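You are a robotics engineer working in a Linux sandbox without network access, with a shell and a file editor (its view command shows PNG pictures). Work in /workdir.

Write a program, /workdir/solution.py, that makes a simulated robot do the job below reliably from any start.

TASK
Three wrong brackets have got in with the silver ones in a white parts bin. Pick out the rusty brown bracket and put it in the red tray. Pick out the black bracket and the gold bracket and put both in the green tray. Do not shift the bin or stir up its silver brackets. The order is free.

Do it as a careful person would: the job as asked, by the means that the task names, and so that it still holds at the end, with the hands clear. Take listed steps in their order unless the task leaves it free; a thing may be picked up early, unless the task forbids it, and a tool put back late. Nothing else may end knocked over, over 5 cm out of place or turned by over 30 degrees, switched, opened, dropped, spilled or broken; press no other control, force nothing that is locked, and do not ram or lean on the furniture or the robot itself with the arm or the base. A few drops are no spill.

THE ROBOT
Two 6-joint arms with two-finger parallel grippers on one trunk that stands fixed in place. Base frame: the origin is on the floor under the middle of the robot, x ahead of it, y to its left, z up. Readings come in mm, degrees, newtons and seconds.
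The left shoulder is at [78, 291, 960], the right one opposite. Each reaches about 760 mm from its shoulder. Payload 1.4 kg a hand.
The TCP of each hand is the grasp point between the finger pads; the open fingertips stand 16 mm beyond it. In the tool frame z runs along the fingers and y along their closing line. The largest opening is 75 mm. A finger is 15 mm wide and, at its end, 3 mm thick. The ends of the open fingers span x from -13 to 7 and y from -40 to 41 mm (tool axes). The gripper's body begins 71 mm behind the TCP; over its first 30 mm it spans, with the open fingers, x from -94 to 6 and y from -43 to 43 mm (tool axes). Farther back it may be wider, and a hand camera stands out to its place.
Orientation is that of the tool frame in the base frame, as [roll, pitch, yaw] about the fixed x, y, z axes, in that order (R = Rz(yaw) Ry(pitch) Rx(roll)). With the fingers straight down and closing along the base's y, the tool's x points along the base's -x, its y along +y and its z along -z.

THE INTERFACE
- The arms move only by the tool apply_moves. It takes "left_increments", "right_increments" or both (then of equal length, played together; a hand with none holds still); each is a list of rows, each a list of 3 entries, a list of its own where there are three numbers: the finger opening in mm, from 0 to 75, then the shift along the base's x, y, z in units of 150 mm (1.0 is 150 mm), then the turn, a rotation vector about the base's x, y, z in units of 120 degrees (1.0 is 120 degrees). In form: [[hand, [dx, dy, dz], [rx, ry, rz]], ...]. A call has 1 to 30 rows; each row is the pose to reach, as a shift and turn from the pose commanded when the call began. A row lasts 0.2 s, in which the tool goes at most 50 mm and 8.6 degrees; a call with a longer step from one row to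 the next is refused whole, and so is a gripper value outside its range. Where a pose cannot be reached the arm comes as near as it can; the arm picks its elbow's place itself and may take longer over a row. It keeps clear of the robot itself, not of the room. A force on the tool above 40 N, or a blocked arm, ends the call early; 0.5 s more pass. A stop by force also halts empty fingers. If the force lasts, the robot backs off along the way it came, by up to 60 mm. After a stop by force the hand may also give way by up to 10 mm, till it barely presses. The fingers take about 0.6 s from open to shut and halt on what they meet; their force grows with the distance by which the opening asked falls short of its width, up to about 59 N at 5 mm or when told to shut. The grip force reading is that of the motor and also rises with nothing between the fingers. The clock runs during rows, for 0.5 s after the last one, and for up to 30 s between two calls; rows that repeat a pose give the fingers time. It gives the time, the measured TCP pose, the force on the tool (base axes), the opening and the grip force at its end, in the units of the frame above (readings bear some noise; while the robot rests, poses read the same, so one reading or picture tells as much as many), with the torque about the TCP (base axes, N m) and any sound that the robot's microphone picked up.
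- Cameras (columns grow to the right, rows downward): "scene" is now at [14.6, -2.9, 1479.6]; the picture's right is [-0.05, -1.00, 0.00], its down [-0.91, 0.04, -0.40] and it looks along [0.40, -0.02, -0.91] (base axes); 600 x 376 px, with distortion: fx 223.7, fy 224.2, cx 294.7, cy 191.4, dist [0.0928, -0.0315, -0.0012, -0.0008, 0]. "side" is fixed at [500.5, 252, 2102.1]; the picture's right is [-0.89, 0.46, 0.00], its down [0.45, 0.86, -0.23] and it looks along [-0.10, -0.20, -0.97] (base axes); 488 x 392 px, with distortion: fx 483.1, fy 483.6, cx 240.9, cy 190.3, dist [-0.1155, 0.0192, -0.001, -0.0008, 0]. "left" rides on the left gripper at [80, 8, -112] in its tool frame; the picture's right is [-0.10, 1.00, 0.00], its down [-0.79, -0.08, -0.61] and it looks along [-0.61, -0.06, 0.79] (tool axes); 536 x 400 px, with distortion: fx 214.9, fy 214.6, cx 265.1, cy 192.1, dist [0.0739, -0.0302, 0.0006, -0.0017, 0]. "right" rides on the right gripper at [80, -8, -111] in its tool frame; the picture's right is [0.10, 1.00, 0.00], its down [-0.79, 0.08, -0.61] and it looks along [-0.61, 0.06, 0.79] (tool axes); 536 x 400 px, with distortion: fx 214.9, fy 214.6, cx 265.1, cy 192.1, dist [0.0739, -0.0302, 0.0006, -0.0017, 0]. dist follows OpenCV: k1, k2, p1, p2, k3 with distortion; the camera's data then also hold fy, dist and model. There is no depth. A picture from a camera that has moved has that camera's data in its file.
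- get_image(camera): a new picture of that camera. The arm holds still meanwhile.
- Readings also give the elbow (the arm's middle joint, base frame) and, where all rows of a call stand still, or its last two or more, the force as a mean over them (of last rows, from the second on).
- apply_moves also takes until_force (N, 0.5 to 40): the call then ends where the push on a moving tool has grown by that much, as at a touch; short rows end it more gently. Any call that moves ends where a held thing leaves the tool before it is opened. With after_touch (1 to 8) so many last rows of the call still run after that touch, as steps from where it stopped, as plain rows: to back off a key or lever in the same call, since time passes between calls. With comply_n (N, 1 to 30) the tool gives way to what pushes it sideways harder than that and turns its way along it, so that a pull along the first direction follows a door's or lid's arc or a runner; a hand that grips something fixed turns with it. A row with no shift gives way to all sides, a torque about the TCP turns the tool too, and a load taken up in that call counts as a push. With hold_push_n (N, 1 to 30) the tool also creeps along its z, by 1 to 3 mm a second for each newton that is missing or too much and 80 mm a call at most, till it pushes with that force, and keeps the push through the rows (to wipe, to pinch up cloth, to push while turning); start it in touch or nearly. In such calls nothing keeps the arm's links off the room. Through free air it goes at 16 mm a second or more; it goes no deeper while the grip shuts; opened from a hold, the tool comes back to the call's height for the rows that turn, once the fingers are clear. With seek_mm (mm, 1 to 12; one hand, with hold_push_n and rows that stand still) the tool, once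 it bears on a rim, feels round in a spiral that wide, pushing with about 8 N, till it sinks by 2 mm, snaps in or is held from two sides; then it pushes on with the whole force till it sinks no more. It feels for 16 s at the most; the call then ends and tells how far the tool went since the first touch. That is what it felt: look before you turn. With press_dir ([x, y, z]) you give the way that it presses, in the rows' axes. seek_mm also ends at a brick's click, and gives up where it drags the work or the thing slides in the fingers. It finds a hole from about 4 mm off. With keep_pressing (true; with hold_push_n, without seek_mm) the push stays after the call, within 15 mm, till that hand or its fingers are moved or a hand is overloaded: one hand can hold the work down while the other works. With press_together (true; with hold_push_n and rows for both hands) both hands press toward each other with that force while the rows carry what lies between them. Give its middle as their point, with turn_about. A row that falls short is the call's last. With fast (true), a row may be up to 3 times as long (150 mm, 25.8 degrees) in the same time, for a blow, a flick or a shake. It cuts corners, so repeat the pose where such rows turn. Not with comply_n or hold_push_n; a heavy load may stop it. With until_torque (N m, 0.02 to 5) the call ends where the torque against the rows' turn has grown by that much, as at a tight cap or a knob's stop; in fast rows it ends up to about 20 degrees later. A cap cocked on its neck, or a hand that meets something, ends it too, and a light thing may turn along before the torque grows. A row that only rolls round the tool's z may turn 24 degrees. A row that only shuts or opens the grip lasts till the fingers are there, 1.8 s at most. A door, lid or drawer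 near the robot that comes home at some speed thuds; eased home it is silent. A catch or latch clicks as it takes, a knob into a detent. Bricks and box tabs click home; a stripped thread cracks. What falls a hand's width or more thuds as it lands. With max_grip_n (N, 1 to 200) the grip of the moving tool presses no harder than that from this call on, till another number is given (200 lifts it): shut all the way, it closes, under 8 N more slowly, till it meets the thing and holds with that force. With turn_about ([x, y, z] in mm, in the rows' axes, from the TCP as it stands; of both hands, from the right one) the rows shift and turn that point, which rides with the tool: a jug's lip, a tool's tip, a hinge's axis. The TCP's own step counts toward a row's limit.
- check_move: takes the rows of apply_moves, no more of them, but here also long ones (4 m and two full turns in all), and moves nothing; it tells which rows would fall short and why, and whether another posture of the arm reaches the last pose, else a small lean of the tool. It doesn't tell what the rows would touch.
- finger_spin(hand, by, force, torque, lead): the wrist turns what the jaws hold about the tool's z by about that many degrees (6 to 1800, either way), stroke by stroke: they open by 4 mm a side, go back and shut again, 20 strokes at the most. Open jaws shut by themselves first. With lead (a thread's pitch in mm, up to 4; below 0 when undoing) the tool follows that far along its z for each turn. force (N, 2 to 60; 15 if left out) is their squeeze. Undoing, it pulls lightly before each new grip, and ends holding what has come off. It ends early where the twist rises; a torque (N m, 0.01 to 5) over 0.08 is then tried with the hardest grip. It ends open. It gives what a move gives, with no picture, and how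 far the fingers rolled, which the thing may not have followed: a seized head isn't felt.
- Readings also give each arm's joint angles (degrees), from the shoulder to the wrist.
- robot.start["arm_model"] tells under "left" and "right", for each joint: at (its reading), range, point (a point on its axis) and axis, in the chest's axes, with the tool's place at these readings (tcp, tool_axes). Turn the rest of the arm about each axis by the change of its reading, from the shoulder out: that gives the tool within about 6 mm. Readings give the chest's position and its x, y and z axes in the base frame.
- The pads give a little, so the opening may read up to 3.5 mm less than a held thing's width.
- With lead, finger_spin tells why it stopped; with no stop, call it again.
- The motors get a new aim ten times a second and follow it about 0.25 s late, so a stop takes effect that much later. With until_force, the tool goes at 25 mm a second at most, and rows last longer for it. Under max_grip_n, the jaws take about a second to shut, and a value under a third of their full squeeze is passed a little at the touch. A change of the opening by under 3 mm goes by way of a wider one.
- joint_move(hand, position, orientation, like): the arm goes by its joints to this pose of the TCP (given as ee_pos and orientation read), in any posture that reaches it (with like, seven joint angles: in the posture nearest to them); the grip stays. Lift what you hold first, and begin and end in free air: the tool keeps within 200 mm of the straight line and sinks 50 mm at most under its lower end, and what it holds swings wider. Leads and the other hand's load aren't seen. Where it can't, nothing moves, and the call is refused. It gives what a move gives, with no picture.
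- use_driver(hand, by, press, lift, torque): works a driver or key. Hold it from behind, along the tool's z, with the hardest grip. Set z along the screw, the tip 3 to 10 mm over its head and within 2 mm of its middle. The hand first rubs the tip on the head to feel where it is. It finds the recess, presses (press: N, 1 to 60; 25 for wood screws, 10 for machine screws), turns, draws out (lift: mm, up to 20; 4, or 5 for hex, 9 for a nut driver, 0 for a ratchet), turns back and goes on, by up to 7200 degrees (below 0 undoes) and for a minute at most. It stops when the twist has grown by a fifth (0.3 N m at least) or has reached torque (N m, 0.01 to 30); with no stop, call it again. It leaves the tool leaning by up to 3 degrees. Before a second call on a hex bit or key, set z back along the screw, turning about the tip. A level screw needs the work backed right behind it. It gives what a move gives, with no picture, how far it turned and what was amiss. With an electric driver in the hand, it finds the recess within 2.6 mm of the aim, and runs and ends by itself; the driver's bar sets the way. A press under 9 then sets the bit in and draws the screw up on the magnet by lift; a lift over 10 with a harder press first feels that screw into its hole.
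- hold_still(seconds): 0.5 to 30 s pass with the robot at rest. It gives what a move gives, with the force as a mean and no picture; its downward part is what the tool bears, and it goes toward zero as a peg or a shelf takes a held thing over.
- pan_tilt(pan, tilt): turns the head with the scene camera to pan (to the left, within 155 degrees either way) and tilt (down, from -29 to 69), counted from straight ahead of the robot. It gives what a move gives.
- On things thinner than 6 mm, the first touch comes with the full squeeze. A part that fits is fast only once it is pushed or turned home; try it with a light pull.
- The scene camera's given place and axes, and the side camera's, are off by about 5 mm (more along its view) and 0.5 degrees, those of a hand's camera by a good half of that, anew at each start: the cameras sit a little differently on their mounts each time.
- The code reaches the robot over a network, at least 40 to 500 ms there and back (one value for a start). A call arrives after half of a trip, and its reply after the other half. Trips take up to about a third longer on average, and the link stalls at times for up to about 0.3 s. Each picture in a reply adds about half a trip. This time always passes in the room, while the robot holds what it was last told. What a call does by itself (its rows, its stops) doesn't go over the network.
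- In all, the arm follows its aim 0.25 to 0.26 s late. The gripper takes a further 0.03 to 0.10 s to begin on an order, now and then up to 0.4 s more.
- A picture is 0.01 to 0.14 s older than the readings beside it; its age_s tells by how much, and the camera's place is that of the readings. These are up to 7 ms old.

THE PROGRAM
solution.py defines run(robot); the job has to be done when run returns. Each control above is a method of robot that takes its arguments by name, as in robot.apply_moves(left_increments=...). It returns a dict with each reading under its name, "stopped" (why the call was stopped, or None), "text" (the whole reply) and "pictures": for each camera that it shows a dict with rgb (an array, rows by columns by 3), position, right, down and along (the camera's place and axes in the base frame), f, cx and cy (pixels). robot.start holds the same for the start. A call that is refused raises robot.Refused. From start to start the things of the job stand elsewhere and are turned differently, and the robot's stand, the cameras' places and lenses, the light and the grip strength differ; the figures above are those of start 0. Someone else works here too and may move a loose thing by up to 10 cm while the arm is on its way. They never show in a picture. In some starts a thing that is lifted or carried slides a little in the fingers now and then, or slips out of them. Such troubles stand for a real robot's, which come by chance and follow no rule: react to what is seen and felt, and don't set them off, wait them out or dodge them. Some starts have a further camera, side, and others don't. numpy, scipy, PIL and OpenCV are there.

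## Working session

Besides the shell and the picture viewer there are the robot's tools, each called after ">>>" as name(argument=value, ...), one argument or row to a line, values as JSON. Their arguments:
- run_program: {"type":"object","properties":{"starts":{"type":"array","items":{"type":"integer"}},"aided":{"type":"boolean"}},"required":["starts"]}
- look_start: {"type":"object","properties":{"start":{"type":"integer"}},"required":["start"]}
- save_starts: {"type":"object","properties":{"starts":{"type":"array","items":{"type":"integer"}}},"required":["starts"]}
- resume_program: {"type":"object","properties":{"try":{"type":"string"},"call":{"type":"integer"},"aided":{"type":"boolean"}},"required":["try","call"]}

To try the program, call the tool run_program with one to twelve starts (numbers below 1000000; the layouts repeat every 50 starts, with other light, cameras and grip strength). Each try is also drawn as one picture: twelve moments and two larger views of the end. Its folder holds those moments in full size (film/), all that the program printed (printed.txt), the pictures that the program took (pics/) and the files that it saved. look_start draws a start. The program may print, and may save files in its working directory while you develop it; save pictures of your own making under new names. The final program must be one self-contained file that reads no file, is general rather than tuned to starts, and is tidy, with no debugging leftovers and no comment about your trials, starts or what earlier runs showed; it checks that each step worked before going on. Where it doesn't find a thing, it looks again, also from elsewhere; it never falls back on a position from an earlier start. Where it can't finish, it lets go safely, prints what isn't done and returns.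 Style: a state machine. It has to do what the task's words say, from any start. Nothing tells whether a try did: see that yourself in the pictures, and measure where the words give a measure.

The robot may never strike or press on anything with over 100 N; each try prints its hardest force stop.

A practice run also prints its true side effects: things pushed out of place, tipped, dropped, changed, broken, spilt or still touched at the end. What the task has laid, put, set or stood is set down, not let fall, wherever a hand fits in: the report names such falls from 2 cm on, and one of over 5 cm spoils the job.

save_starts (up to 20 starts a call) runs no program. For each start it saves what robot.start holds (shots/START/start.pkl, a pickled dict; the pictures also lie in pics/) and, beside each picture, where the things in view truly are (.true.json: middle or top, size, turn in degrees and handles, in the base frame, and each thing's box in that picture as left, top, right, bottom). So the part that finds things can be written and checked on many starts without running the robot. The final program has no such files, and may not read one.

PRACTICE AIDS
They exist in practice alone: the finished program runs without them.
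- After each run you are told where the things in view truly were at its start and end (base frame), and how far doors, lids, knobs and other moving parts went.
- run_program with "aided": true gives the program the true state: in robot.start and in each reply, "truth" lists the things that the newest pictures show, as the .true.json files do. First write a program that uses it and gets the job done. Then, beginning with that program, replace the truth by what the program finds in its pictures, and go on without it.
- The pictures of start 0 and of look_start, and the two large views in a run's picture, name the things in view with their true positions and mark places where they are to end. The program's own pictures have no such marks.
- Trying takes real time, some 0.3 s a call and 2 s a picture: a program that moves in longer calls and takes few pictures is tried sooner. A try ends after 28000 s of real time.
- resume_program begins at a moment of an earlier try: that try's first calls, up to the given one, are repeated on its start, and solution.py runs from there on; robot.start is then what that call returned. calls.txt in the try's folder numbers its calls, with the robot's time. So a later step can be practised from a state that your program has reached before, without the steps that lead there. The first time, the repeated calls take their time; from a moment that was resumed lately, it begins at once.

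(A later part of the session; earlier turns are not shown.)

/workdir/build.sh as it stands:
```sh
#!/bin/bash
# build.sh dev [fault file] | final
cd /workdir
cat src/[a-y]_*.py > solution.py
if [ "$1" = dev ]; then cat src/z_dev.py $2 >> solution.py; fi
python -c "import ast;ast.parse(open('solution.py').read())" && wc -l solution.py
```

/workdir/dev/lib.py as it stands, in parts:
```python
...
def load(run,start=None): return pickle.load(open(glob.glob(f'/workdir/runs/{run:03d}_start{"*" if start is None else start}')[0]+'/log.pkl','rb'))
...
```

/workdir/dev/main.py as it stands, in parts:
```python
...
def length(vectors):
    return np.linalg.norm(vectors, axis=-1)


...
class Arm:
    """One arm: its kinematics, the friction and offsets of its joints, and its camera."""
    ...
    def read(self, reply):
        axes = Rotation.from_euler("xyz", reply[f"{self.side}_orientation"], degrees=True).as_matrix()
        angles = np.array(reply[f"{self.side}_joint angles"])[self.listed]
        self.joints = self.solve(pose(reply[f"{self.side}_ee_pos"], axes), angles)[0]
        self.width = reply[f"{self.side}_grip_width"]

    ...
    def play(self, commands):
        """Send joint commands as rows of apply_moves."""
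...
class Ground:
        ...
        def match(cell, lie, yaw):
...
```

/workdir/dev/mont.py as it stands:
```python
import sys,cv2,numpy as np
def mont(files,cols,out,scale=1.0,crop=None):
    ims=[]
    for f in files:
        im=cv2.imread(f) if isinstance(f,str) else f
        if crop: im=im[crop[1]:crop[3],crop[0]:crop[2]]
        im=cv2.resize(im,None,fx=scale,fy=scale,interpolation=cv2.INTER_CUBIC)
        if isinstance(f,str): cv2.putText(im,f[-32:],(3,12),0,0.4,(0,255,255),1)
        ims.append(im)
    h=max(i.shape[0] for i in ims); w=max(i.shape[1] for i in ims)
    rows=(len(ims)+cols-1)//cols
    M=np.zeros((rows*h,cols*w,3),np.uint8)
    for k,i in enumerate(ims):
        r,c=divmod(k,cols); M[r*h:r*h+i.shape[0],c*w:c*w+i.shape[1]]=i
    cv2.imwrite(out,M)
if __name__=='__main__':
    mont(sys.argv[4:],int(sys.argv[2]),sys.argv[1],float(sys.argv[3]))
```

```bash
cd /workdir/dev; export OMP_NUM_THREADS=1 OPENBLAS_NUM_THREADS=1; cat > trail.py <<'E'
from lib import *
import re
rows=[]
for run in (13,15,19,22,23,25,28):
  for d in sorted(glob.glob(f'/workdir/runs/{run:03d}_start*')):
    st=int(d.split('start')[1]); L=pickle.load(open(d+'/log.pkl','rb')); state=''
    for line in open(d+'/trace.txt'):
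        if line.startswith('['): state=line.split()[2]
        m=re.match(r'\s+(\d+) move (\w+) to \[(.*?)\] err \[(.*?)\] trail \[(.*?)\]',line)
        if m:
            i=int(m[1]); r=L[i]['r']; q=r[f'{m[2]}_joint angles']
            rows.append((run,st,i,m[2],state,np.array(m[4].split(),float),np.array(m[5].split(','),float),q,r[f'{m[2]}_contact_force']))
pickle.dump(rows,open('trail.pkl','wb'))
rows=[r for r in rows if not (r[1]==215 and r[2]>60)]
T=np.array([r[6] for r in rows]); E=np.array([r[5] for r in rows]); Q=np.array([r[7] for r in rows])
print(len(rows)); print('trail',np.percentile(np.abs(T),[50,99,99.9,100],axis=0)); print('err',np.percentile(length(E[:,:3]),[50,90,99,99.9,100]))
for k in np.argsort(-length(E[:,:3]))[:14]: print(rows[k])
print()
for k in np.argsort(Q[:,3])[:30]: print(rows[k])
E
python trail.py | sed 's/array//g'
```

```text
2733
trail [[0.15 0.56 0.29 0.21 0.13 0.25]
 [0.40 1.14 1.21 0.83 0.44 0.59]
 [0.47 1.49 2.19 1.16 0.61 0.73]
 [0.55 1.62 2.95 9.33 0.70 0.84]]
err [ 1.51  3.28  6.87 11.19 32.71]
(28, 215, 60, 'left', 'choose', ([32.50, -2.00, -3.10, -0.40, -7.90,  0.10]), ([ 0.10,  0.93, -2.95,  9.33,  0.17,  0.17]), [3.8, 64.5, 0.0, 24.0, 72.4, 90.1, 0.7], [-26.3, 1.5, -10.1])
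(13, 9, 22, 'right', 'deliver', ([ -0.50,  -2.60, -12.80,  -1.10,   0.60,   0.00]), ([ 0.12, -0.17, -1.52,  1.14,  0.17,  0.46]), [50.4, 58.3, 0.0, 42.2, 63.9, 113.5, 46.6], [4.5, 5.3, 0.3])
(28, 215, 58, 'left', 'locate', ([ -4.80,   0.70, -10.30,   0.00,   1.80,   0.10]), ([ 0.12, -0.27, -1.15,  0.05,  0.30,  0.26]), [3.7, 62.6, 0.0, 31.6, 74.6, 90.0, 0.6], [-4.1, -0.5, -2.1])
(22, 46, 6, 'right', 'scout', ([ -0.50,   0.50, -11.10,  -0.50,   1.30,   0.10]), ([ 0.23, -0.39, -0.76,  0.42, -0.01,  0.33]), [34.4, 52.5, 0.0, 32.4, 76.5, 89.2, 13.8], [4.0, 2.4, 1.2])
(19, 95, 21, 'right', 'deliver', ([ -1.60,  -1.30, -10.80,  -0.60,   0.90,   0.10]), ([-0.13, -0.57, -0.95,  0.50,  0.02,  0.34]), [42.0, 60.2, 0.0, 38.6, 64.6, 110.7, 41.5], [0.4, 1.0, -2.1])
(23, 102, 46, 'left', 'deliver', ([-3.50,  3.80, -9.70,  1.30,  1.40,  0.20]), ([-0.01, -0.09, -0.83, -0.37,  0.06,  0.06]), [44.1, 64.1, 0.0, 26.8, 69.5, 104.5, 41.1], [2.6, -2.6, 0.2])
(19, 92, 20, 'right', 'deliver', ([ -0.70,  -0.70, -10.70,  -0.80,   0.80,   0.10]), ([ 0.09, -0.67, -0.43,  0.42,  0.15,  0.35]), [44.8, 52.9, 0.0, 50.5, 65.1, 105.6, 48.5], [-0.1, -0.1, -1.6])
(13, 17, 19, 'right', 'deliver', ([-1.90, -2.50, -9.50, -0.80,  1.00,  0.10]), ([-0.00, -0.43, -0.62,  0.31,  0.16,  0.43]), [36.3, 54.2, 0.0, 48.1, 64.6, 103.2, 38.6], [-7.4, -5.4, -2.9])
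(28, 215, 20, 'left', 'deliver', ([-2.70,  1.80, -9.40,  0.90,  1.00, -0.10]), ([ 0.07, -0.63,  0.49, -0.76, -0.05,  0.36]), [44.8, 59.5, 0.0, 48.7, 49.0, 89.8, 0.1], [-1.4, 0.1, 0.1])
(22, 46, 12, 'right', 'approach', ([-2.50, -1.70, -9.10, -1.00,  0.90,  0.40]), ([ 0.15, -1.62,  0.49, -0.64,  0.17,  0.65]), [43.1, 64.1, 0.0, 32.0, 67.9, 106.9, 41.5], [6.5, 5.7, 0.2])
(13, 13, 70, 'left', 'deliver', ([-1.70,  0.30, -9.20,  0.10,  0.50, -0.10]), ([-0.22,  0.11, -0.59,  0.50, -0.25,  0.29]), [17.0, 58.4, 0.0, 50.7, 59.0, 73.3, -60.6], [3.2, -0.9, 0.6])
(15, 84, 85, 'left', 'grasp', ([ 2.40, -1.10,  8.70, -0.50, -0.70,  0.20]), ([-0.10, -0.11,  1.22, -0.85, -0.13,  0.10]), [38.4, 61.1, 0.0, 40.2, 64.7, 101.2, 39.8], [-1.7, 0.8, 1.5])
(19, 91, 47, 'left', 'deliver', ([-1.50,  1.00, -8.50,  0.50,  0.70,  0.00]), ([-0.15,  0.04, -1.05,  0.67, -0.10,  0.26]), [36.7, 57.0, 0.0, 42.5, 67.5, 100.9, 35.3], [-3.2, 1.9, -1.9])
(19, 96, 48, 'left', 'deliver', ([-1.00,  1.30, -8.20,  0.60,  0.60, -0.00]), ([-0.07, -0.24, -0.61,  0.43, -0.09,  0.30]), [37.1, 56.0, 0.0, 44.1, 64.7, 101.4, 30.9], [-0.7, 0.4, -0.9])

(22, 46, 19, 'right', 'deliver', ([ 1.50,  0.30,  3.60,  0.60, -0.50,  0.10]), ([-0.04, -0.50,  2.04, -0.93,  0.16,  0.51]), [42.5, 67.3, 0.0, 19.0, 75.6, 107.0, 42.1], [-0.7, -0.9, 0.5])
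(23, 105, 57, 'left', 'locate', ([-1.30,  0.80, -1.60, -0.10, -0.70, -0.00]), ([-0.02, -0.72, -1.30,  0.46, -0.07,  0.28]), [10.9, 67.2, 0.0, 22.9, 63.7, 88.6, 0.9], [5.8, -1.1, -1.4])
(19, 96, 20, 'right', 'deliver', ([-0.10,  0.50,  2.30,  0.40, -0.10, -0.20]), ([-0.05,  0.93, -0.95,  0.55, -0.01,  0.14]), [42.8, 65.2, 0.0, 23.5, 73.7, 106.0, 39.9], [-0.1, -0.4, 0.7])
(15, 77, 14, 'right', 'approach', ([-0.30, -0.50,  0.00,  0.10, -0.20, -0.10]), ([ 0.11,  1.35, -1.71,  0.94,  0.01,  0.06]), [49.0, 66.6, 0.0, 23.5, 68.1, 117.9, 51.4], [-3.5, -4.3, -0.9])
(28, 215, 60, 'left', 'choose', ([32.50, -2.00, -3.10, -0.40, -7.90,  0.10]), ([ 0.10,  0.93, -2.95,  9.33,  0.17,  0.17]), [3.8, 64.5, 0.0, 24.0, 72.4, 90.1, 0.7], [-26.3, 1.5, -10.1])
(15, 84, 96, 'left', 'deliver', ([ 1.40, -0.40, -0.60, -0.10, -0.10, -0.20]), ([-0.10, -0.24,  0.82, -0.15,  0.09,  0.41]), [38.3, 65.7, 0.0, 24.2, 76.5, 101.3, 39.5], [-0.3, -0.1, 0.2])
(25, 116, 76, 'left', 'locate', ([ 0.40,  1.30, -0.70, -0.00,  0.10,  0.20]), ([ 0.02,  0.69, -0.94,  0.51,  0.08,  0.07]), [40.9, 67.2, 0.0, 25.1, 53.1, 99.6, 14.3], [-6.4, 5.2, -1.6])
(23, 101, 27, 'right', 'deliver', ([ 1.50,  1.60,  4.90,  0.60, -0.70, -0.10]), ([-0.03,  0.99, -0.84,  0.78, -0.05,  0.07]), [49.5, 64.6, 0.0, 25.6, 74.4, 109.6, 48.4], [2.2, 2.0, 1.7])
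(15, 84, 55, 'left', 'deliver', ([ 0.10, -0.40,  1.90, -0.10, -0.00,  0.30]), ([ 0.15, -0.16,  1.52, -0.97,  0.08,  0.12]), [41.8, 64.8, 0.0, 25.8, 72.1, 104.9, 40.5], [-1.0, 1.1, 0.4])
(23, 105, 81, 'left', 'locate', ([ 1.10,  1.20,  6.40, -0.10, -0.70, -0.00]), ([-0.05,  1.25, -1.28,  0.82, -0.03,  0.36]), [13.9, 66.3, 0.0, 26.1, 52.2, 97.8, 14.8], [-3.3, 0.5, -0.1])
(23, 102, 46, 'left', 'deliver', ([-3.50,  3.80, -9.70,  1.30,  1.40,  0.20]), ([-0.01, -0.09, -0.83, -0.37,  0.06,  0.06]), [44.1, 64.1, 0.0, 26.8, 69.5, 104.5, 41.1], [2.6, -2.6, 0.2])
(23, 105, 47, 'left', 'deliver', ([-0.00, -0.60,  2.40, -0.20, -0.10,  0.00]), ([-0.07,  0.42,  0.11, -0.14,  0.13,  0.20]), [35.2, 63.6, 0.0, 27.8, 67.4, 103.5, 37.3], [-5.5, 4.5, -1.8])
(19, 95, 6, 'right', 'scout', ([ 1.00, -0.90,  0.70, -0.30,  0.20, -0.20]), ([ 0.30, -0.68,  2.51, -1.53,  0.30,  0.21]), [38.6, 52.4, 0.0, 29.0, 79.0, 90.9, -27.8], [-3.7, -4.3, -1.8])
(19, 93, 20, 'right', 'deliver', ([-0.70, -0.70, -7.60, -0.50,  0.50, -0.10]), ([-0.10,  0.01, -0.49,  0.24, -0.13,  0.18]), [49.9, 64.2, 0.0, 30.3, 62.3, 118.4, 47.6], [3.8, 3.2, 0.1])
(22, 48, 82, 'left', 'approach', ([ 0.10,  0.10,  0.90, -0.10, -0.10, -0.10]), ([ 0.19,  0.50, -0.38,  0.15,  0.13,  0.33]), [24.1, 62.2, 0.0, 30.9, 75.0, 91.6, -69.7], [-4.0, 2.0, -1.1])
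(13, 17, 33, 'left', 'scout', ([ 0.10,  0.60, -3.20,  0.60,  0.40,  0.10]), ([ 0.15, -0.27,  0.84, -0.57,  0.11,  0.25]), [38.9, 52.2, 0.0, 30.9, 77.7, 91.1, -27.6], [-4.7, 4.1, -2.5])
(15, 77, 22, 'right', 'deliver', ([ 0.20, -1.20,  0.70, -0.00, -0.00, -0.10]), ([-0.05,  0.99, -1.30,  0.74,  0.05,  0.22]), [48.5, 63.0, 0.0, 31.1, 60.3, 117.3, 49.0], [-5.6, -5.9, -1.3])
(28, 215, 32, 'left', 'scout', ([-0.40, -0.70, -2.00,  0.10,  0.20, -0.00]), ([-0.23, -0.02, -0.26,  0.16,  0.09,  0.18]), [5.1, 58.4, 0.0, 31.2, 77.4, 90.1, -13.0], [4.8, 0.4, 1.4])
(23, 105, 48, 'left', 'deliver', ([ 0.40, -0.70,  0.50,  0.10, -0.10,  0.00]), ([-0.21,  0.28,  1.20, -0.74, -0.26,  0.18]), [10.9, 68.1, 0.0, 31.3, 54.5, 88.7, 1.1], [0.3, -1.0, 1.7])
(13, 17, 56, 'left', 'locate', ([ 0.60, -0.00,  2.10, -0.20, -0.30, -0.20]), ([ 0.15,  0.91, -0.62,  0.45,  0.25,  0.37]), [22.8, 61.2, 0.0, 31.3, 77.8, 88.1, -12.4], [-6.3, 3.4, -1.2])
(19, 95, 38, 'left', 'scout', ([ 0.00, -1.00,  0.10,  0.10, -0.20, -0.20]), ([-0.25,  1.06, -1.07,  0.71,  0.07,  0.40]), [10.8, 58.5, 0.0, 31.6, 78.8, 89.8, -12.9], [-11.2, 2.3, -3.2])
(28, 215, 58, 'left', 'locate', ([ -4.80,   0.70, -10.30,   0.00,   1.80,   0.10]), ([ 0.12, -0.27, -1.15,  0.05,  0.30,  0.26]), [3.7, 62.6, 0.0, 31.6, 74.6, 90.0, 0.6], [-4.1, -0.5, -2.1])
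(13, 16, 22, 'right', 'deliver', ([ 1.10,  0.10,  0.70,  0.00,  0.10, -0.00]), ([-0.09,  0.05,  0.89, -0.55, -0.14,  0.38]), [50.6, 61.3, 0.0, 31.6, 70.6, 109.8, 52.0], [2.7, 3.3, 0.3])
(22, 46, 12, 'right', 'approach', ([-2.50, -1.70, -9.10, -1.00,  0.90,  0.40]), ([ 0.15, -1.62,  0.49, -0.64,  0.17,  0.65]), [43.1, 64.1, 0.0, 32.0, 67.9, 106.9, 41.5], [6.5, 5.7, 0.2])
(15, 84, 38, 'left', 'approach', ([-0.40, -1.20,  2.70,  0.00, -0.30, -0.20]), ([ 0.04, -0.51,  0.74, -0.42,  0.06,  0.24]), [42.1, 63.5, 0.0, 32.3, 67.2, 105.0, 40.0], [-3.6, 3.4, -1.2])
(22, 46, 6, 'right', 'scout', ([ -0.50,   0.50, -11.10,  -0.50,   1.30,   0.10]), ([ 0.23, -0.39, -0.76,  0.42, -0.01,  0.33]), [34.4, 52.5, 0.0, 32.4, 76.5, 89.2, 13.8], [4.0, 2.4, 1.2])
(23, 108, 72, 'left', 'deliver', ([-0.10, -0.20,  1.00, -0.10, -0.00,  0.10]), ([-0.07,  0.40,  0.07, -0.00, -0.17,  0.24]), [31.4, 61.0, 0.0, 32.4, 67.9, 97.7, 32.3], [-7.3, 4.9, -1.3])
(15, 77, 12, 'right', 'approach', ([-1.80, -1.40, -5.30, -0.70,  0.50,  0.30]), ([ 0.13, -1.02, -0.15, -0.18,  0.14,  0.37]), [49.0, 64.7, 0.0, 32.5, 61.2, 117.9, 51.3], [1.1, 1.3, -0.3])
(23, 105, 40, 'left', 'approach', ([-1.50,  1.30, -5.60,  0.50,  0.60,  0.00]), ([ 0.16, -1.13,  0.24, -0.34,  0.27,  0.41]), [35.2, 63.9, 0.0, 32.7, 64.1, 104.1, 37.2], [-0.3, 0.8, -1.0])
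(23, 105, 49, 'left', 'deliver', ([-1.60, -0.60, -2.50,  0.00,  0.20, -0.10]), ([-0.22, -0.78, -0.41,  0.07, -0.11,  0.19]), [10.9, 67.6, 0.0, 32.8, 53.7, 88.5, 1.1], [12.9, -2.3, -1.3])
```

```bash
cd /workdir; sed -n 55,64p runs/028_start215/calls.txt | cut -c1-160; ls runs/029*/ ; cat > solution.py <<'E'
import numpy as np
def show(tag, r):
    print(tag, r["clock"], r["left_joint angles"], r["left_ee_pos"], r["left_orientation"], r["left_contact_force"], r["left_torque"], r["stopped"], [(k, r[k]) for k in r if "reach" in k or "sound" in k])
def run(robot):
    show("hold", robot.hold_still(seconds=1))
    robot.get_image(camera="scene")
    try: robot.get_image(camera="side")
    except Exception as e: print(e)
    for k in range(7):
        show("up", robot.apply_moves(left_increments=[[23, [-0.56 / 150, 0, 2 / 150], [0, 0.11 / 120, 0]]] * 3))
    robot.get_image(camera="scene")
    robot.get_image(camera="left")
    try: robot.get_image(camera="side")
    except Exception as e: print(e)
    show("hold", robot.hold_still(seconds=1))
E
```

```text
55 112.9 s get_image
56 114.8 s apply_moves
57 118.3 s apply_moves
58 120.5 s apply_moves
59 120.7 s get_image
60 123.7 s apply_moves
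61 128.5 s apply_moves
62 128.8 s get_image
63 135.5 s apply_moves
64 135.7 s get_image
calls.txt
film
film.png
pics
printed.txt
solution.py
```

>>> resume_program(
  try="028_start215",
  call=59,
)

```text
start 215: the program ran to its end; ended at 134 s after 14 calls; force stops 0; side effects: none; picture: runs/030_start215/film.png
truly, at the start (base frame, mm): black bracket middle [476.0, 70.0, 824.0], turned 0.0 degrees; pass tray middle [563.0, 270.0, 794.0], turned 68.0 degrees; yellow zinc bracket middle [476.0, 43.0, 824.0], turned 0.0 degrees; rusty bracket middle [476.0, 97.0, 824.0], turned 0.0 degrees; reject tray middle [453.0, -74.0, 794.0], turned -115.0 degrees; steel bracket middle [524.0, 107.0, 824.0], turned -179.0 degrees; white parts bin middle [500.0, 70.0, 813.0], turned -90.0 degrees; steel bracket middle [528.0, 91.0, 824.0], turned 177.0 degrees; steel bracket middle [517.0, 62.0, 824.0], turned 117.0 degrees; steel bracket middle [525.0, 62.0, 827.0], turned 165.0 degrees; steel bracket middle [522.0, 51.0, 829.0], turned 153.0 degrees; steel bracket middle [524.0, 31.0, 826.0], turned -13.0 degrees; steel bracket middle [523.0, 48.0, 829.0], turned 153.0 degrees; steel bracket middle [535.0, 76.0, 826.0], turned -93.0 degrees; steel bracket middle [542.0, 53.0, 831.0], turned 85.0 degrees
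truly, at the end (base frame, mm): black bracket middle [476.0, 70.0, 824.0], turned 0.0 degrees; pass tray middle [563.0, 270.0, 794.0], turned 68.0 degrees; yellow zinc bracket middle [572.0, 289.0, 788.0], turned -17.0 degrees; rusty bracket middle [457.0, -77.0, 788.0], turned -46.0 degrees; reject tray middle [453.0, -74.0, 794.0], turned -115.0 degrees; steel bracket middle [671.0, 323.0, 784.0], turned -26.0 degrees; steel bracket middle [524.0, 107.0, 824.0], turned -179.0 degrees; steel bracket middle [725.0, 250.0, 784.0], turned -85.0 degrees; steel bracket middle [671.0, 390.0, 783.0], turned 8.0 degrees; steel bracket middle [528.0, 91.0, 824.0], turned 177.0 degrees; steel bracket middle [535.0, 76.0, 826.0], turned -93.0 degrees; steel bracket middle [525.0, 62.0, 827.0], turned 165.0 degrees; steel bracket middle [517.0, 62.0, 824.0], turned 118.0 degrees; steel bracket middle [542.0, 53.0, 831.0], turned 86.0 degrees; white parts bin middle [500.0, 70.0, 813.0], turned -90.0 degrees; steel bracket middle [522.0, 51.0, 829.0], turned 153.0 degrees
hold 120.9 [3.7, 61.7, 0.0, 29.9, 74.8, 90.0, 0.4] [571.7, 267.1, 894.1] [-179.9, 13.6, 176.8] [-11.7, 0.9, -1.8] [0.0, -0.06, 0.02] None []
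up 123.0 [3.7, 62.8, 0.0, 29.8, 75.4, 90.1, 0.8] [568.5, 266.8, 885.4] [-179.9, 12.1, 177.2] [4.2, -0.5, 0.7] [0.01, 0.06, -0.01] None []
up 124.3 [3.7, 62.7, 0.0, 29.7, 75.5, 90.1, 0.8] [568.3, 266.7, 886.3] [-179.9, 12.1, 177.1] [3.7, 0.7, 0.0] [-0.02, 0.03, -0.02] None []
up 125.6 [3.7, 62.2, 0.0, 29.3, 75.7, 90.1, 0.8] [569.2, 266.6, 892.6] [-179.9, 12.7, 177.1] [-4.6, 1.4, -0.5] [-0.02, -0.04, -0.07] None []
up 126.9 [3.8, 62.1, 0.0, 27.9, 75.7, 90.1, 0.8] [573.7, 265.4, 899.5] [-179.9, 14.2, 177.1] [-10.7, 1.4, -2.3] [-0.07, -0.23, -0.05] None []
up 128.2 [3.8, 63.4, 0.0, 27.0, 76.1, 90.1, 0.8] [573.8, 265.4, 892.8] [-179.9, 13.6, 177.0] [7.4, -0.8, 1.2] [-0.04, -0.2, -0.03] None []
up 129.5 [3.8, 62.9, 0.0, 27.3, 75.7, 90.1, 0.8] [575.4, 265.5, 896.4] [-179.9, 14.2, 177.1] [-6.4, -0.1, -2.3] [-0.05, -0.29, 0.01] None []
up 130.8 [3.8, 63.0, 0.0, 26.9, 73.7, 90.1, 0.8] [584.9, 264.6, 897.2] [-179.8, 16.4, 177.0] [-28.8, 2.7, -9.6] [-0.06, -0.82, -0.01] None []
hold 133.4 [3.8, 63.0, 0.0, 27.4, 73.7, 90.1, 0.8] [582.8, 264.9, 894.3] [-179.9, 15.8, 177.0] [-35.9, 2.5, -12.4] [-0.06, -0.82, -0.03] None []
```

```bash
cd /workdir; ./build.sh final; ls runs/030*/pics runs/030*/film; cd dev; python - <<'E'
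from lib import *
fs=sorted(glob.glob('/workdir/runs/030*/pics/*.png'))
fs=[f for f in fs if not os.path.basename(f).startswith('000')]
print(fs); mont(fs[-3:]+[sorted(glob.glob('/workdir/runs/030*/film/*'))[-1]],2,'/workdir/view/a.png',1.5)
E
```

```text
1309 solution.py
runs/030_start215/film:
00_119s.png
01_119s.png
02_121s.png
03_121s.png
04_121s.png
05_128s.png
06_128s.png
07_131s.png
08_131s.png
09_131s.png
10_134s.png
11_134s.png

runs/030_start215/pics:
076_left.json
076_left.png
078_scene.json
078_scene.png
079_side.json
079_side.png
088_scene.json
088_scene.png
089_left.json
089_left.png
090_side.json
090_side.png
['/workdir/runs/030_start215/pics/076_left.png', '/workdir/runs/030_start215/pics/078_scene.png', '/workdir/runs/030_start215/pics/079_side.png', '/workdir/runs/030_start215/pics/088_scene.png', '/workdir/runs/030_start215/pics/089_left.png', '/workdir/runs/030_start215/pics/090_side.png']
```

View /workdir/view/a.png

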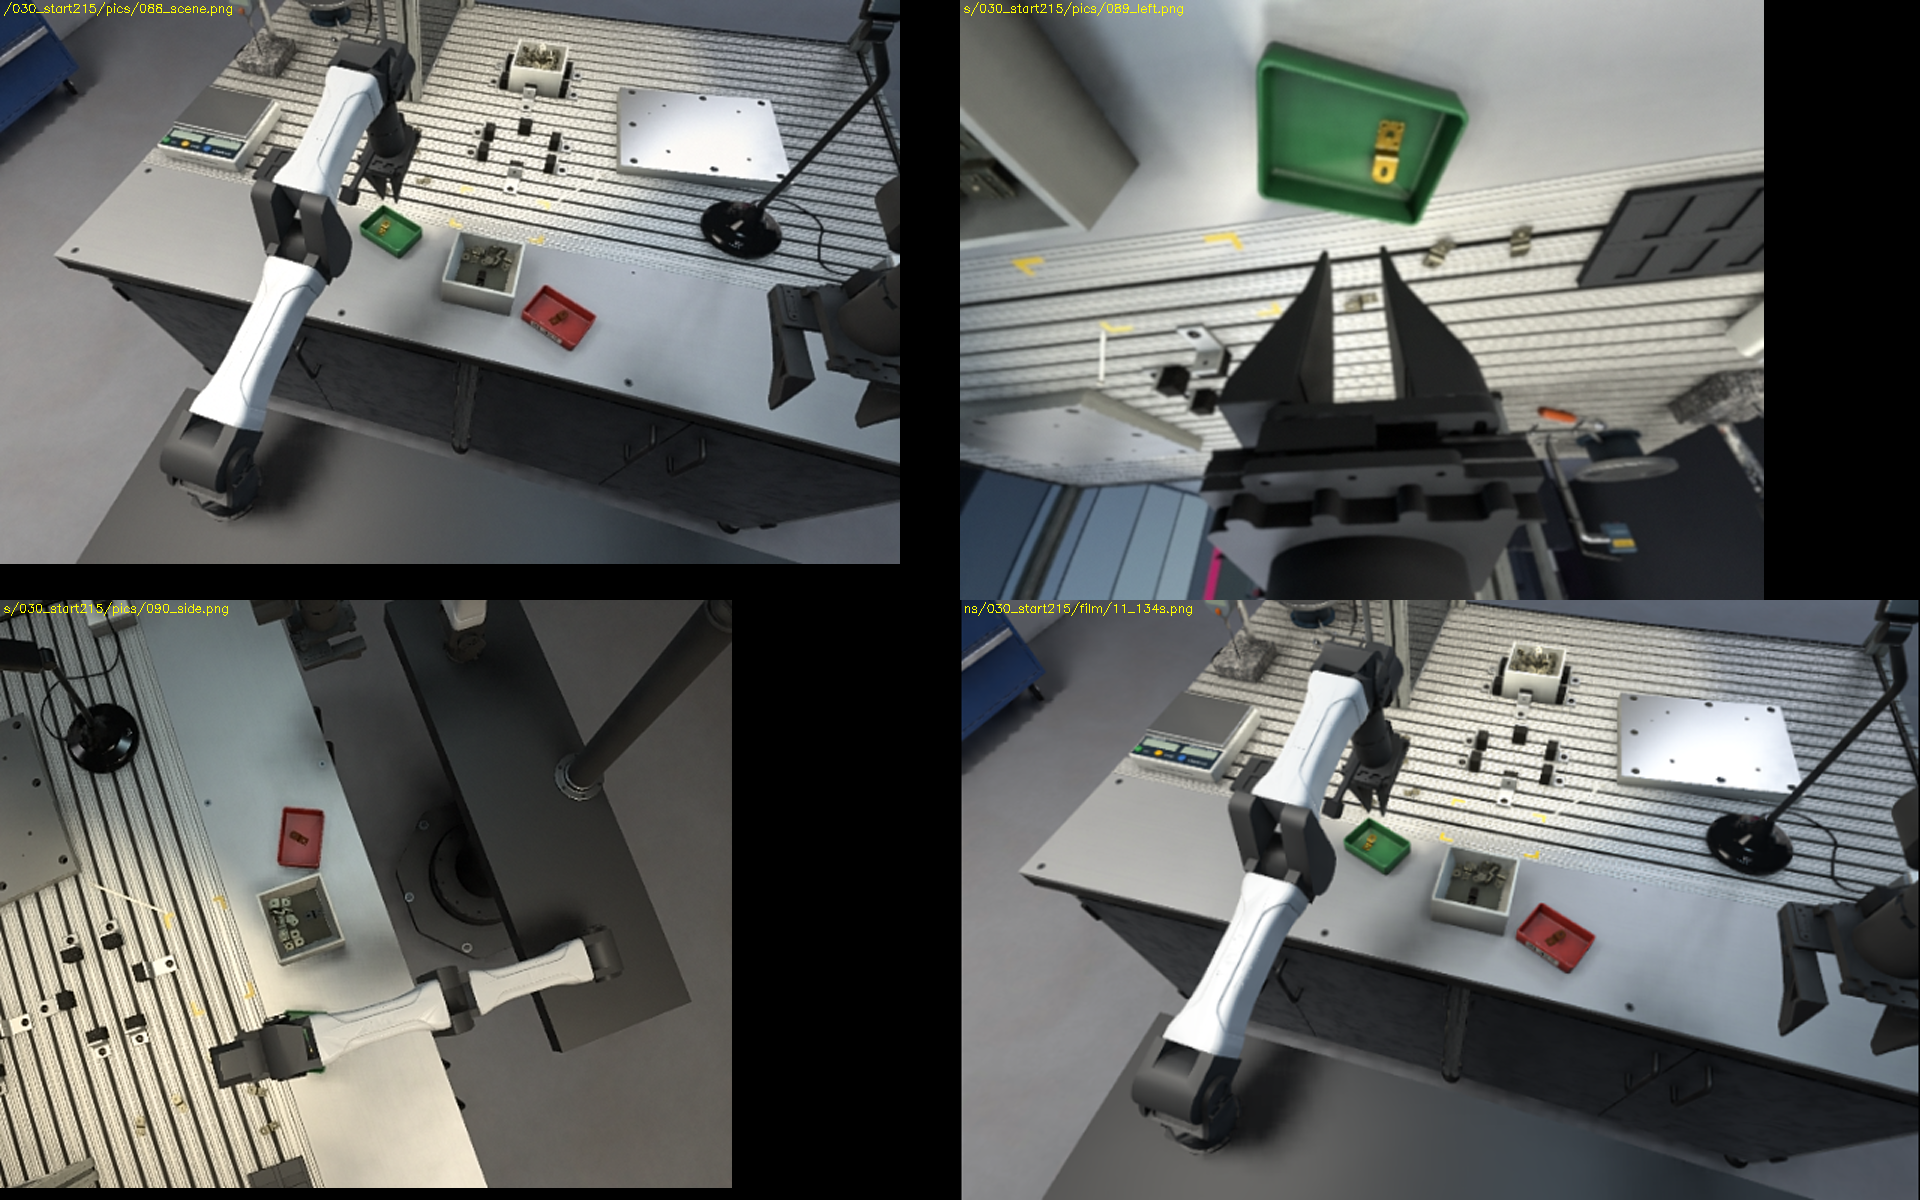

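```bash
cd /workdir; cp src_ok22/*.py src/; cat src/[a-d]_*.py > solution.py; cat >> solution.py <<'E'
def show(tag, r, a):
    print(tag, "cmd", a.command.round(1), "trail", (a.command - a.joints).round(1), r["left_ee_pos"], r["left_contact_force"], r["left_torque"], r["stopped"], [(k, r[k]) for k in r if "reach" in k or "sound" in k])
def run(robot):
    a = Arm(robot, "left"); a.opening = 23.0
    def go(q, n=8):
        try: a.play(list(np.linspace(a.command, q, n + 1)[1:]) + [np.array(q, float)] * 2)
        except Blocked: print("blocked")
        r = robot.hold_still(seconds=0.5); a.read(r); show("", r, a)
    go([0, 30, 75, 70, 90, 0])
    for yaw in (25, -12, 3.7):
        print("yaw", yaw)
        go([yaw, 50, 50, 70, 90, 0.8])
        go([yaw, 61, 32, 75, 90, 0.8])
        go([yaw, 62.5, 27, 78, 90, 0.8], 3)
        go([yaw, 64, 22, 81, 90, 0.8], 3)
        go([yaw, 50, 50, 70, 90, 0.8])
E
```

```text
(no output)
```

>>> run_program(
  starts=[215],
  aided=true,
)

```text
start 215: the program ran to its end; ended at 57 s after 32 calls; force stops 3, the hardest at 40 N; side effects: none; picture: runs/031_start215/film.png
truly, at the start (base frame, mm): black bracket middle [476.0, 70.0, 824.0], turned 0.0 degrees; pass tray middle [563.0, 270.0, 794.0], turned 68.0 degrees; yellow zinc bracket middle [476.0, 43.0, 824.0], turned 0.0 degrees; rusty bracket middle [476.0, 97.0, 824.0], turned 0.0 degrees; reject tray middle [453.0, -74.0, 794.0], turned -115.0 degrees; steel bracket middle [524.0, 107.0, 824.0], turned -179.0 degrees; white parts bin middle [500.0, 70.0, 813.0], turned -90.0 degrees; steel bracket middle [528.0, 91.0, 824.0], turned 177.0 degrees; steel bracket middle [517.0, 62.0, 824.0], turned 117.0 degrees; steel bracket middle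 [525.0, 62.0, 827.0], turned 165.0 degrees; steel bracket middle [522.0, 51.0, 829.0], turned 153.0 degrees; steel bracket middle [524.0, 31.0, 826.0], turned -13.0 degrees; steel bracket middle [523.0, 48.0, 829.0], turned 153.0 degrees; steel bracket middle [535.0, 76.0, 826.0], turned -93.0 degrees; steel bracket middle [542.0, 53.0, 831.0], turned 85.0 degrees
truly, at the end (base frame, mm): black bracket middle [476.0, 70.0, 824.0], turned 0.0 degrees; pass tray middle [563.0, 270.0, 794.0], turned 68.0 degrees; yellow zinc bracket middle [476.0, 43.0, 824.0], turned 0.0 degrees; rusty bracket middle [476.0, 97.0, 824.0], turned 0.0 degrees; reject tray middle [453.0, -74.0, 794.0], turned -115.0 degrees; steel bracket middle [524.0, 107.0, 824.0], turned -179.0 degrees; steel bracket middle [671.0, 323.0, 784.0], turned -26.0 degrees; steel bracket middle [528.0, 91.0, 824.0], turned 177.0 degrees; steel bracket middle [535.0, 76.0, 826.0], turned -93.0 degrees; steel bracket middle [525.0, 62.0, 827.0], turned 165.0 degrees; steel bracket middle [671.0, 390.0, 783.0], turned 8.0 degrees; steel bracket middle [517.0, 62.0, 824.0], turned 117.0 degrees; white parts bin middle [500.0, 70.0, 813.0], turned -90.0 degrees; steel bracket middle [542.0, 53.0, 831.0], turned 85.0 degrees; steel bracket middle [725.0, 250.0, 784.0], turned -85.0 degrees; steel bracket middle [522.0, 51.0, 829.0], turned 153.0 degrees
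 cmd [ 0. 30. 75. 70. 90.  0.] trail [ 0.   0.6 -0.7  0.  -0.2 -0.3] [438.7, 300.4, 940.7] [-4.5, 0.2, -0.9] [-0.01, 0.0, 0.01] None []
yaw 25
 cmd [25.  50.  50.  70.  90.   0.8] trail [-0.   0.2  0.6 -0.4  0.  -0. ] [488.4, 99.0, 906.3] [-4.6, 2.4, -1.1] [-0.02, -0.01, 0.01] None []
 cmd [25.  61.  32.  75.  90.   0.8] trail [-0.   0.8 -0.6  0.6  0.  -0. ] [519.6, 84.7, 895.4] [-8.4, 3.6, -0.6] [-0.02, -0.05, 0.02] None []
 cmd [25.  62.5 27.  78.  90.   0.8] trail [ 0.   1.1 -2.6  1.4  0.  -0.1] [518.9, 85.4, 897.8] [-3.6, 2.4, -1.1] [-0.03, 0.01, -0.01] None []
blocked
 cmd [25.  65.4 25.3 73.5 90.   0.9] trail [ 0.   0.3  0.6 -0.1 -0.   0. ] [541.3, 75.4, 889.7] [3.1, -2.2, -0.4] [-0.04, -0.04, 0.0] None []
 cmd [25.  50.  50.  70.  90.   0.8] trail [ 0.   1.2  0.3 -0.5  0.  -0.1] [488.2, 99.8, 912.5] [6.6, -3.1, 1.5] [-0.01, -0.02, 0.03] None []
yaw -12
 cmd [-12.   50.   50.   70.   90.    0.8] trail [-0.1  1.5 -0.3 -0.4 -0.   0.2] [520.7, 397.0, 912.8] [3.5, 0.5, 0.3] [0.0, 0.0, -0.04] None []
 cmd [-12.   61.   32.   75.   90.    0.8] trail [-0.   2.2 -1.   0.3  0.   0. ] [555.4, 404.5, 905.6] [-9.5, -1.4, -2.5] [0.02, -0.05, 0.01] None []
 cmd [-12.   62.5  27.   78.   90.    0.8] trail [0.  1.9 0.5 2.3 0.1 0. ] [569.5, 407.6, 919.5] [-10.9, -2.1, -3.3] [0.05, -0.45, -0.02] None []
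blocked
 cmd [-12.   63.   26.8  72.2  89.9   0.7] trail [ 0.  -0.4 -0.2 -0.9  0.   0. ] [576.2, 409.2, 893.7] [10.9, 1.7, 0.9] [-0.02, 0.11, -0.03] None []
 cmd [-12.   50.   50.   70.   90.    0.8] trail [-0.  -0.2  1.8 -1.9 -0.   0.1] [521.2, 397.1, 908.0] [8.8, 1.8, 2.2] [-0.03, 0.01, -0.01] None []
yaw 3.7
 cmd [ 3.7 50.  50.  70.  90.   0.8] trail [-0.1  0.3  0.3 -1.1  0.1 -0.2] [528.2, 267.9, 905.6] [1.3, 1.0, -1.0] [-0.04, -0.01, -0.01] None []
 cmd [ 3.7 61.  32.  75.  90.   0.8] trail [ 0.   1.7  0.3 -0.8  0.1 -0.2] [564.2, 266.6, 906.3] [-10.1, 1.6, -2.3] [0.02, -0.06, 0.02] None []
 cmd [ 3.7 62.5 27.  78.  90.   0.8] trail [ 0.   2.  -0.1  3.   0.  -0.1] [581.2, 265.8, 918.2] [-11.4, 0.6, -3.7] [-0.04, -0.52, 0.0] None []
blocked
 cmd [ 3.6 64.5 27.8 73.  90.1  1. ] trail [ 0.  -0.1  2.4 -1.3  0.1  0. ] [585.6, 266.5, 890.2] [7.3, -0.4, -0.4] [0.0, 0.04, 0.01] None []
 cmd [ 3.7 50.  50.  70.  90.   0.8] trail [ 0.   1.   2.5 -1.4  0.  -0.1] [536.0, 268.8, 920.9] [9.0, -0.9, 2.7] [0.0, 0.03, -0.03] None []
```

```bash
cd /workdir; cat src/[a-d]_*.py > solution.py; cat >> solution.py <<'E'
def run(robot):
    a = Arm(robot, "left"); a.opening = 23.0
    def go(q, n=8):
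        try: a.play(list(np.linspace(a.command, q, n + 1)[1:]) + [np.array(q, float)] * 2)
        except Blocked: print("blocked"); return True
        r = robot.hold_still(seconds=0.5); a.read(r)
        if n < 8: print("  cmd", a.command[1:4].round(0), "trail", (a.command - a.joints)[1:4].round(1), "z", r["left_ee_pos"][2], r["left_contact_force"], r["left_torque"][1])
        return abs(r["left_torque"][1]) > 0.4
    go([0, 30, 75, 70, 90, 0])
    for sh, wr, j4, roll in ((40, 80, 90, 0), (55, 80, 90, 0), (58, 60, 90, 0), (55, 80, 105, 40), (64, 80, 90, 0)):
        print("shoulder", sh, "wrist", wr, j4, roll)
        go([0, sh - 12, 55, wr, j4, roll])
        for el in (40, 32, 27, 22, 17):
            if go([0, sh - (el - 22) * 0.45, el, wr, j4, roll], 3): break
    go([0, 30, 75, 70, 90, 0])
E
```

```text
(no output)
```

>>> run_program(
  starts=[215,105],
  aided=true,
)

```text
start 215: the program ran to its end; ended at 81 s after 51 calls; force stops 1, the hardest at 40 N; side effects: none; picture: runs/032_start215/film.png
truly, at the start (base frame, mm): black bracket middle [476.0, 70.0, 824.0], turned 0.0 degrees; pass tray middle [563.0, 270.0, 794.0], turned 68.0 degrees; yellow zinc bracket middle [476.0, 43.0, 824.0], turned 0.0 degrees; rusty bracket middle [476.0, 97.0, 824.0], turned 0.0 degrees; reject tray middle [453.0, -74.0, 794.0], turned -115.0 degrees; steel bracket middle [524.0, 107.0, 824.0], turned -179.0 degrees; white parts bin middle [500.0, 70.0, 813.0], turned -90.0 degrees; steel bracket middle [528.0, 91.0, 824.0], turned 177.0 degrees; steel bracket middle [517.0, 62.0, 824.0], turned 117.0 degrees; steel bracket middle [525.0, 62.0, 827.0], turned 165.0 degrees; steel bracket middle [522.0, 51.0, 829.0], turned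 153.0 degrees; steel bracket middle [524.0, 31.0, 826.0], turned -13.0 degrees; steel bracket middle [523.0, 48.0, 829.0], turned 153.0 degrees; steel bracket middle [535.0, 76.0, 826.0], turned -93.0 degrees; steel bracket middle [542.0, 53.0, 831.0], turned 85.0 degrees
truly, at the end (base frame, mm): black bracket middle [476.0, 70.0, 824.0], turned 0.0 degrees; pass tray middle [563.0, 270.0, 794.0], turned 68.0 degrees; yellow zinc bracket middle [476.0, 43.0, 824.0], turned 0.0 degrees; rusty bracket middle [476.0, 97.0, 824.0], turned 0.0 degrees; reject tray middle [453.0, -74.0, 794.0], turned -115.0 degrees; steel bracket middle [524.0, 107.0, 824.0], turned -179.0 degrees; steel bracket middle [528.0, 91.0, 824.0], turned 177.0 degrees; steel bracket middle [535.0, 76.0, 826.0], turned -93.0 degrees; white parts bin middle [500.0, 70.0, 813.0], turned -90.0 degrees; steel bracket middle [517.0, 62.0, 824.0], turned 117.0 degrees; steel bracket middle [525.0, 62.0, 827.0], turned 165.0 degrees; steel bracket middle [671.0, 323.0, 784.0], turned -26.0 degrees; steel bracket middle [522.0, 51.0, 829.0], turned 153.0 degrees; steel bracket middle [523.0, 48.0, 829.0], turned 153.0 degrees; steel bracket middle [542.0, 53.0, 831.0], turned 85.0 degrees; steel bracket middle [671.0, 390.0, 783.0], turned 8.0 degrees
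shoulder 40 wrist 80 90 0
  cmd [32. 40. 80.] trail [ 0.5 -0.6  0.4] z 1085.7 [-5.5, 0.0, -3.0] -0.05
  cmd [36. 32. 80.] trail [ 1.2 -1.5  0.8] z 1100.2 [-5.0, 0.5, -3.7] 0.0
  cmd [38. 27. 80.] trail [ 0.5 -0.5  0.8] z 1108.6 [-6.3, 0.8, -5.4] -0.13
  cmd [40. 22. 80.] trail [0.2 0.2 3.4] z 1123.8 [-8.3, -0.3, -8.2] -0.55
shoulder 55 wrist 80 90 0
  cmd [47. 40. 80.] trail [ 0.7 -1.   0.6] z 970.8 [-7.5, 0.3, -4.1] -0.07
  cmd [50. 32. 80.] trail [ 1.2 -1.7  0.8] z 979.2 [-5.5, -1.1, -2.3] -0.01
  cmd [53. 27. 80.] trail [ 1.5 -2.3  2. ] z 985.1 [-7.3, 0.5, -3.8] -0.08
  cmd [55. 22. 80.] trail [ 1.2 -4.7  5.8] z 979.5 [-34.2, 0.0, -18.7] -0.74
shoulder 58 wrist 60 90 0
  cmd [50. 40. 60.] trail [-0.2  0.7 -0.3] z 962.0 [-4.5, -0.7, -2.2] -0.05
  cmd [54. 32. 60.] trail [ 0.8 -1.2  0.7] z 974.7 [3.2, -0.4, 1.1] 0.0
  cmd [56. 27. 60.] trail [0.1 0.5 0. ] z 985.3 [-8.2, 0.3, -2.9] -0.12
  cmd [58. 22. 60.] trail [ 1.9 -4.2  1.4] z 985.4 [-25.5, 0.7, -10.8] -0.08
blocked
shoulder 55 wrist 80 105 40
  cmd [47. 40. 80.] trail [ 0.2  2.8 -0.9] z 984.5 [-6.4, 0.6, -3.8] -0.11
  cmd [50. 32. 80.] trail [-0.4  5.6  2.8] z 1006.3 [-10.3, 1.0, -6.0] -0.73
shoulder 64 wrist 80 90 0
  cmd [56. 40. 80.] trail [ 2.9 -0.5  0.4] z 919.7 [-8.1, -0.2, -2.7] -0.08
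  cmd [60. 32. 80.] trail [ 3.9 -3.1  1.7] z 922.0 [-6.7, 0.0, -1.4] 0.03
  cmd [62. 27. 80.] trail [ 3.5 -2.1  3.7] z 926.7 [-8.8, 0.8, -3.1] -0.32
  cmd [64. 22. 80.] trail [ 3.9 -5.3  6.3] z 921.3 [-25.5, 0.4, -10.5] -0.59

start 105: the program ran to its end; ended at 109 s after 64 calls; force stops 0; side effects: none; picture: runs/032_start105/film.png
truly, at the start (base frame, mm): black bracket middle [526.0, 20.0, 824.0], turned 0.0 degrees; pass tray middle [642.0, 174.0, 794.0], turned -35.0 degrees; yellow zinc bracket middle [526.0, -7.0, 824.0], turned 0.0 degrees; rusty bracket middle [526.0, 47.0, 824.0], turned 0.0 degrees; reject tray middle [448.0, -213.0, 794.0], turned -150.0 degrees; steel bracket middle [574.0, 57.0, 824.0], turned -179.0 degrees; white parts bin middle [550.0, 20.0, 813.0], turned -90.0 degrees; steel bracket middle [578.0, 41.0, 824.0], turned 177.0 degrees; steel bracket middle [574.0, -19.0, 826.0], turned -13.0 degrees; steel bracket middle [567.0, 12.0, 824.0], turned 117.0 degrees; steel bracket middle [577.0, -18.0, 824.0], turned -11.0 degrees; steel bracket middle [573.0, -2.0, 829.0], turned 153.0 degrees; steel bracket middle [572.0, 1.0, 829.0], turned 153.0 degrees; steel bracket middle [575.0, 12.0, 827.0], turned 165.0 degrees; steel bracket middle [585.0, 26.0, 826.0], turned -93.0 degrees; steel bracket middle [592.0, 3.0, 831.0], turned 85.0 degrees
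truly, at the end (base frame, mm): black bracket middle [526.0, 20.0, 824.0], turned 0.0 degrees; pass tray middle [642.0, 174.0, 794.0], turned -35.0 degrees; yellow zinc bracket middle [526.0, -7.0, 824.0], turned 0.0 degrees; rusty bracket middle [526.0, 47.0, 824.0], turned 0.0 degrees; reject tray middle [448.0, -213.0, 794.0], turned -150.0 degrees; steel bracket middle [574.0, 57.0, 824.0], turned -179.0 degrees; steel bracket middle [578.0, 41.0, 824.0], turned 177.0 degrees; steel bracket middle [721.0, 273.0, 784.0], turned -26.0 degrees; steel bracket middle [721.0, 340.0, 783.0], turned 8.0 degrees; white parts bin middle [550.0, 20.0, 813.0], turned -90.0 degrees; steel bracket middle [585.0, 26.0, 826.0], turned -93.0 degrees; steel bracket middle [567.0, 12.0, 824.0], turned 117.0 degrees; steel bracket middle [575.0, 12.0, 827.0], turned 165.0 degrees; steel bracket middle [574.0, -19.0, 826.0], turned -13.0 degrees; steel bracket middle [577.0, -18.0, 824.0], turned -11.0 degrees; steel bracket middle [572.0, 1.0, 829.0], turned 153.0 degrees
shoulder 40 wrist 80 90 0
  cmd [32. 40. 80.] trail [ 1.1 -1.4  0.4] z 1086.1 [-5.7, -0.4, -3.6] -0.07
  cmd [36. 32. 80.] trail [ 1.3 -1.9  0.7] z 1099.5 [-4.2, 0.4, -3.5] 0.0
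  cmd [38. 27. 80.] trail [ 0.3 -0.  -0.2] z 1107.7 [-3.1, -0.4, -2.1] 0.0
  cmd [40. 22. 80.] trail [ 1.1 -2.1  1.1] z 1113.4 [-0.8, 0.6, 0.3] -0.03
  cmd [42. 17. 80.] trail [ 0.6 -2.2  0.9] z 1117.2 [3.0, -0.5, 1.1] 0.05
shoulder 55 wrist 80 90 0
  cmd [47. 40. 80.] trail [ 0.8 -0.7  0. ] z 973.0 [-7.3, -0.3, -3.7] -0.05
  cmd [50. 32. 80.] trail [-0.8  2.8 -1.7] z 982.7 [-8.1, -1.2, -2.3] -0.05
  cmd [53. 27. 80.] trail [ 0.1  0.2 -0.4] z 983.5 [-2.5, 0.5, -0.5] 0.04
  cmd [55. 22. 80.] trail [-1.7  4.5 -2.4] z 991.5 [-2.4, 0.1, 0.0] -0.03
  cmd [57. 17. 80.] trail [ 0.   0.5 -0.8] z 993.4 [-2.3, -0.1, -0.5] 0.03
shoulder 58 wrist 60 90 0
  cmd [50. 40. 60.] trail [ 1.1 -1.2  0. ] z 963.5 [-7.6, 0.4, -2.4] -0.01
  cmd [54. 32. 60.] trail [ 1.2 -1.4  0.2] z 976.8 [-7.6, -0.2, -2.1] 0.02
  cmd [56. 27. 60.] trail [-1.4  3.8 -2. ] z 986.6 [-6.1, -0.5, -2.2] -0.04
  cmd [58. 22. 60.] trail [ 0.  -1.   0.4] z 984.5 [3.1, 0.2, 1.2] 0.03
  cmd [60. 17. 60.] trail [ 0.1  1.5 -1.1] z 1004.6 [-1.0, -0.5, 0.6] 0.02
shoulder 55 wrist 80 105 40
  cmd [47. 40. 80.] trail [ 0.8 -1.1  0.4] z 972.0 [-6.2, 0.1, -2.9] -0.05
  cmd [50. 32. 80.] trail [ 1.  -1.   0.3] z 982.1 [-2.7, -0.2, 0.2] 0.0
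  cmd [53. 27. 80.] trail [ 0.6 -0.3 -0.3] z 986.9 [-7.0, 0.8, -2.8] 0.01
  cmd [55. 22. 80.] trail [-0.4  0.9 -0.7] z 988.8 [2.0, 0.1, 0.6] 0.06
  cmd [57. 17. 80.] trail [-0.   1.2 -0.7] z 999.3 [-1.1, 0.6, 1.0] 0.0
shoulder 64 wrist 80 90 0
  cmd [56. 40. 80.] trail [ 0.1  0.8 -0.6] z 903.3 [-7.7, 0.1, -1.5] -0.05
  cmd [60. 32. 80.] trail [-0.2  0.8 -0.5] z 905.4 [2.5, -0.3, 1.4] -0.01
  cmd [62. 27. 80.] trail [ 0.6 -1.1  0.6] z 906.2 [3.5, 0.6, 1.7] 0.02
  cmd [64. 22. 80.] trail [-1.3  3.6 -1.8] z 913.1 [-3.2, -0.3, 0.1] -0.03
  cmd [66. 17. 80.] trail [ 0.9 -3.1  1.4] z 905.8 [2.4, 0.2, -0.4] 0.05
```

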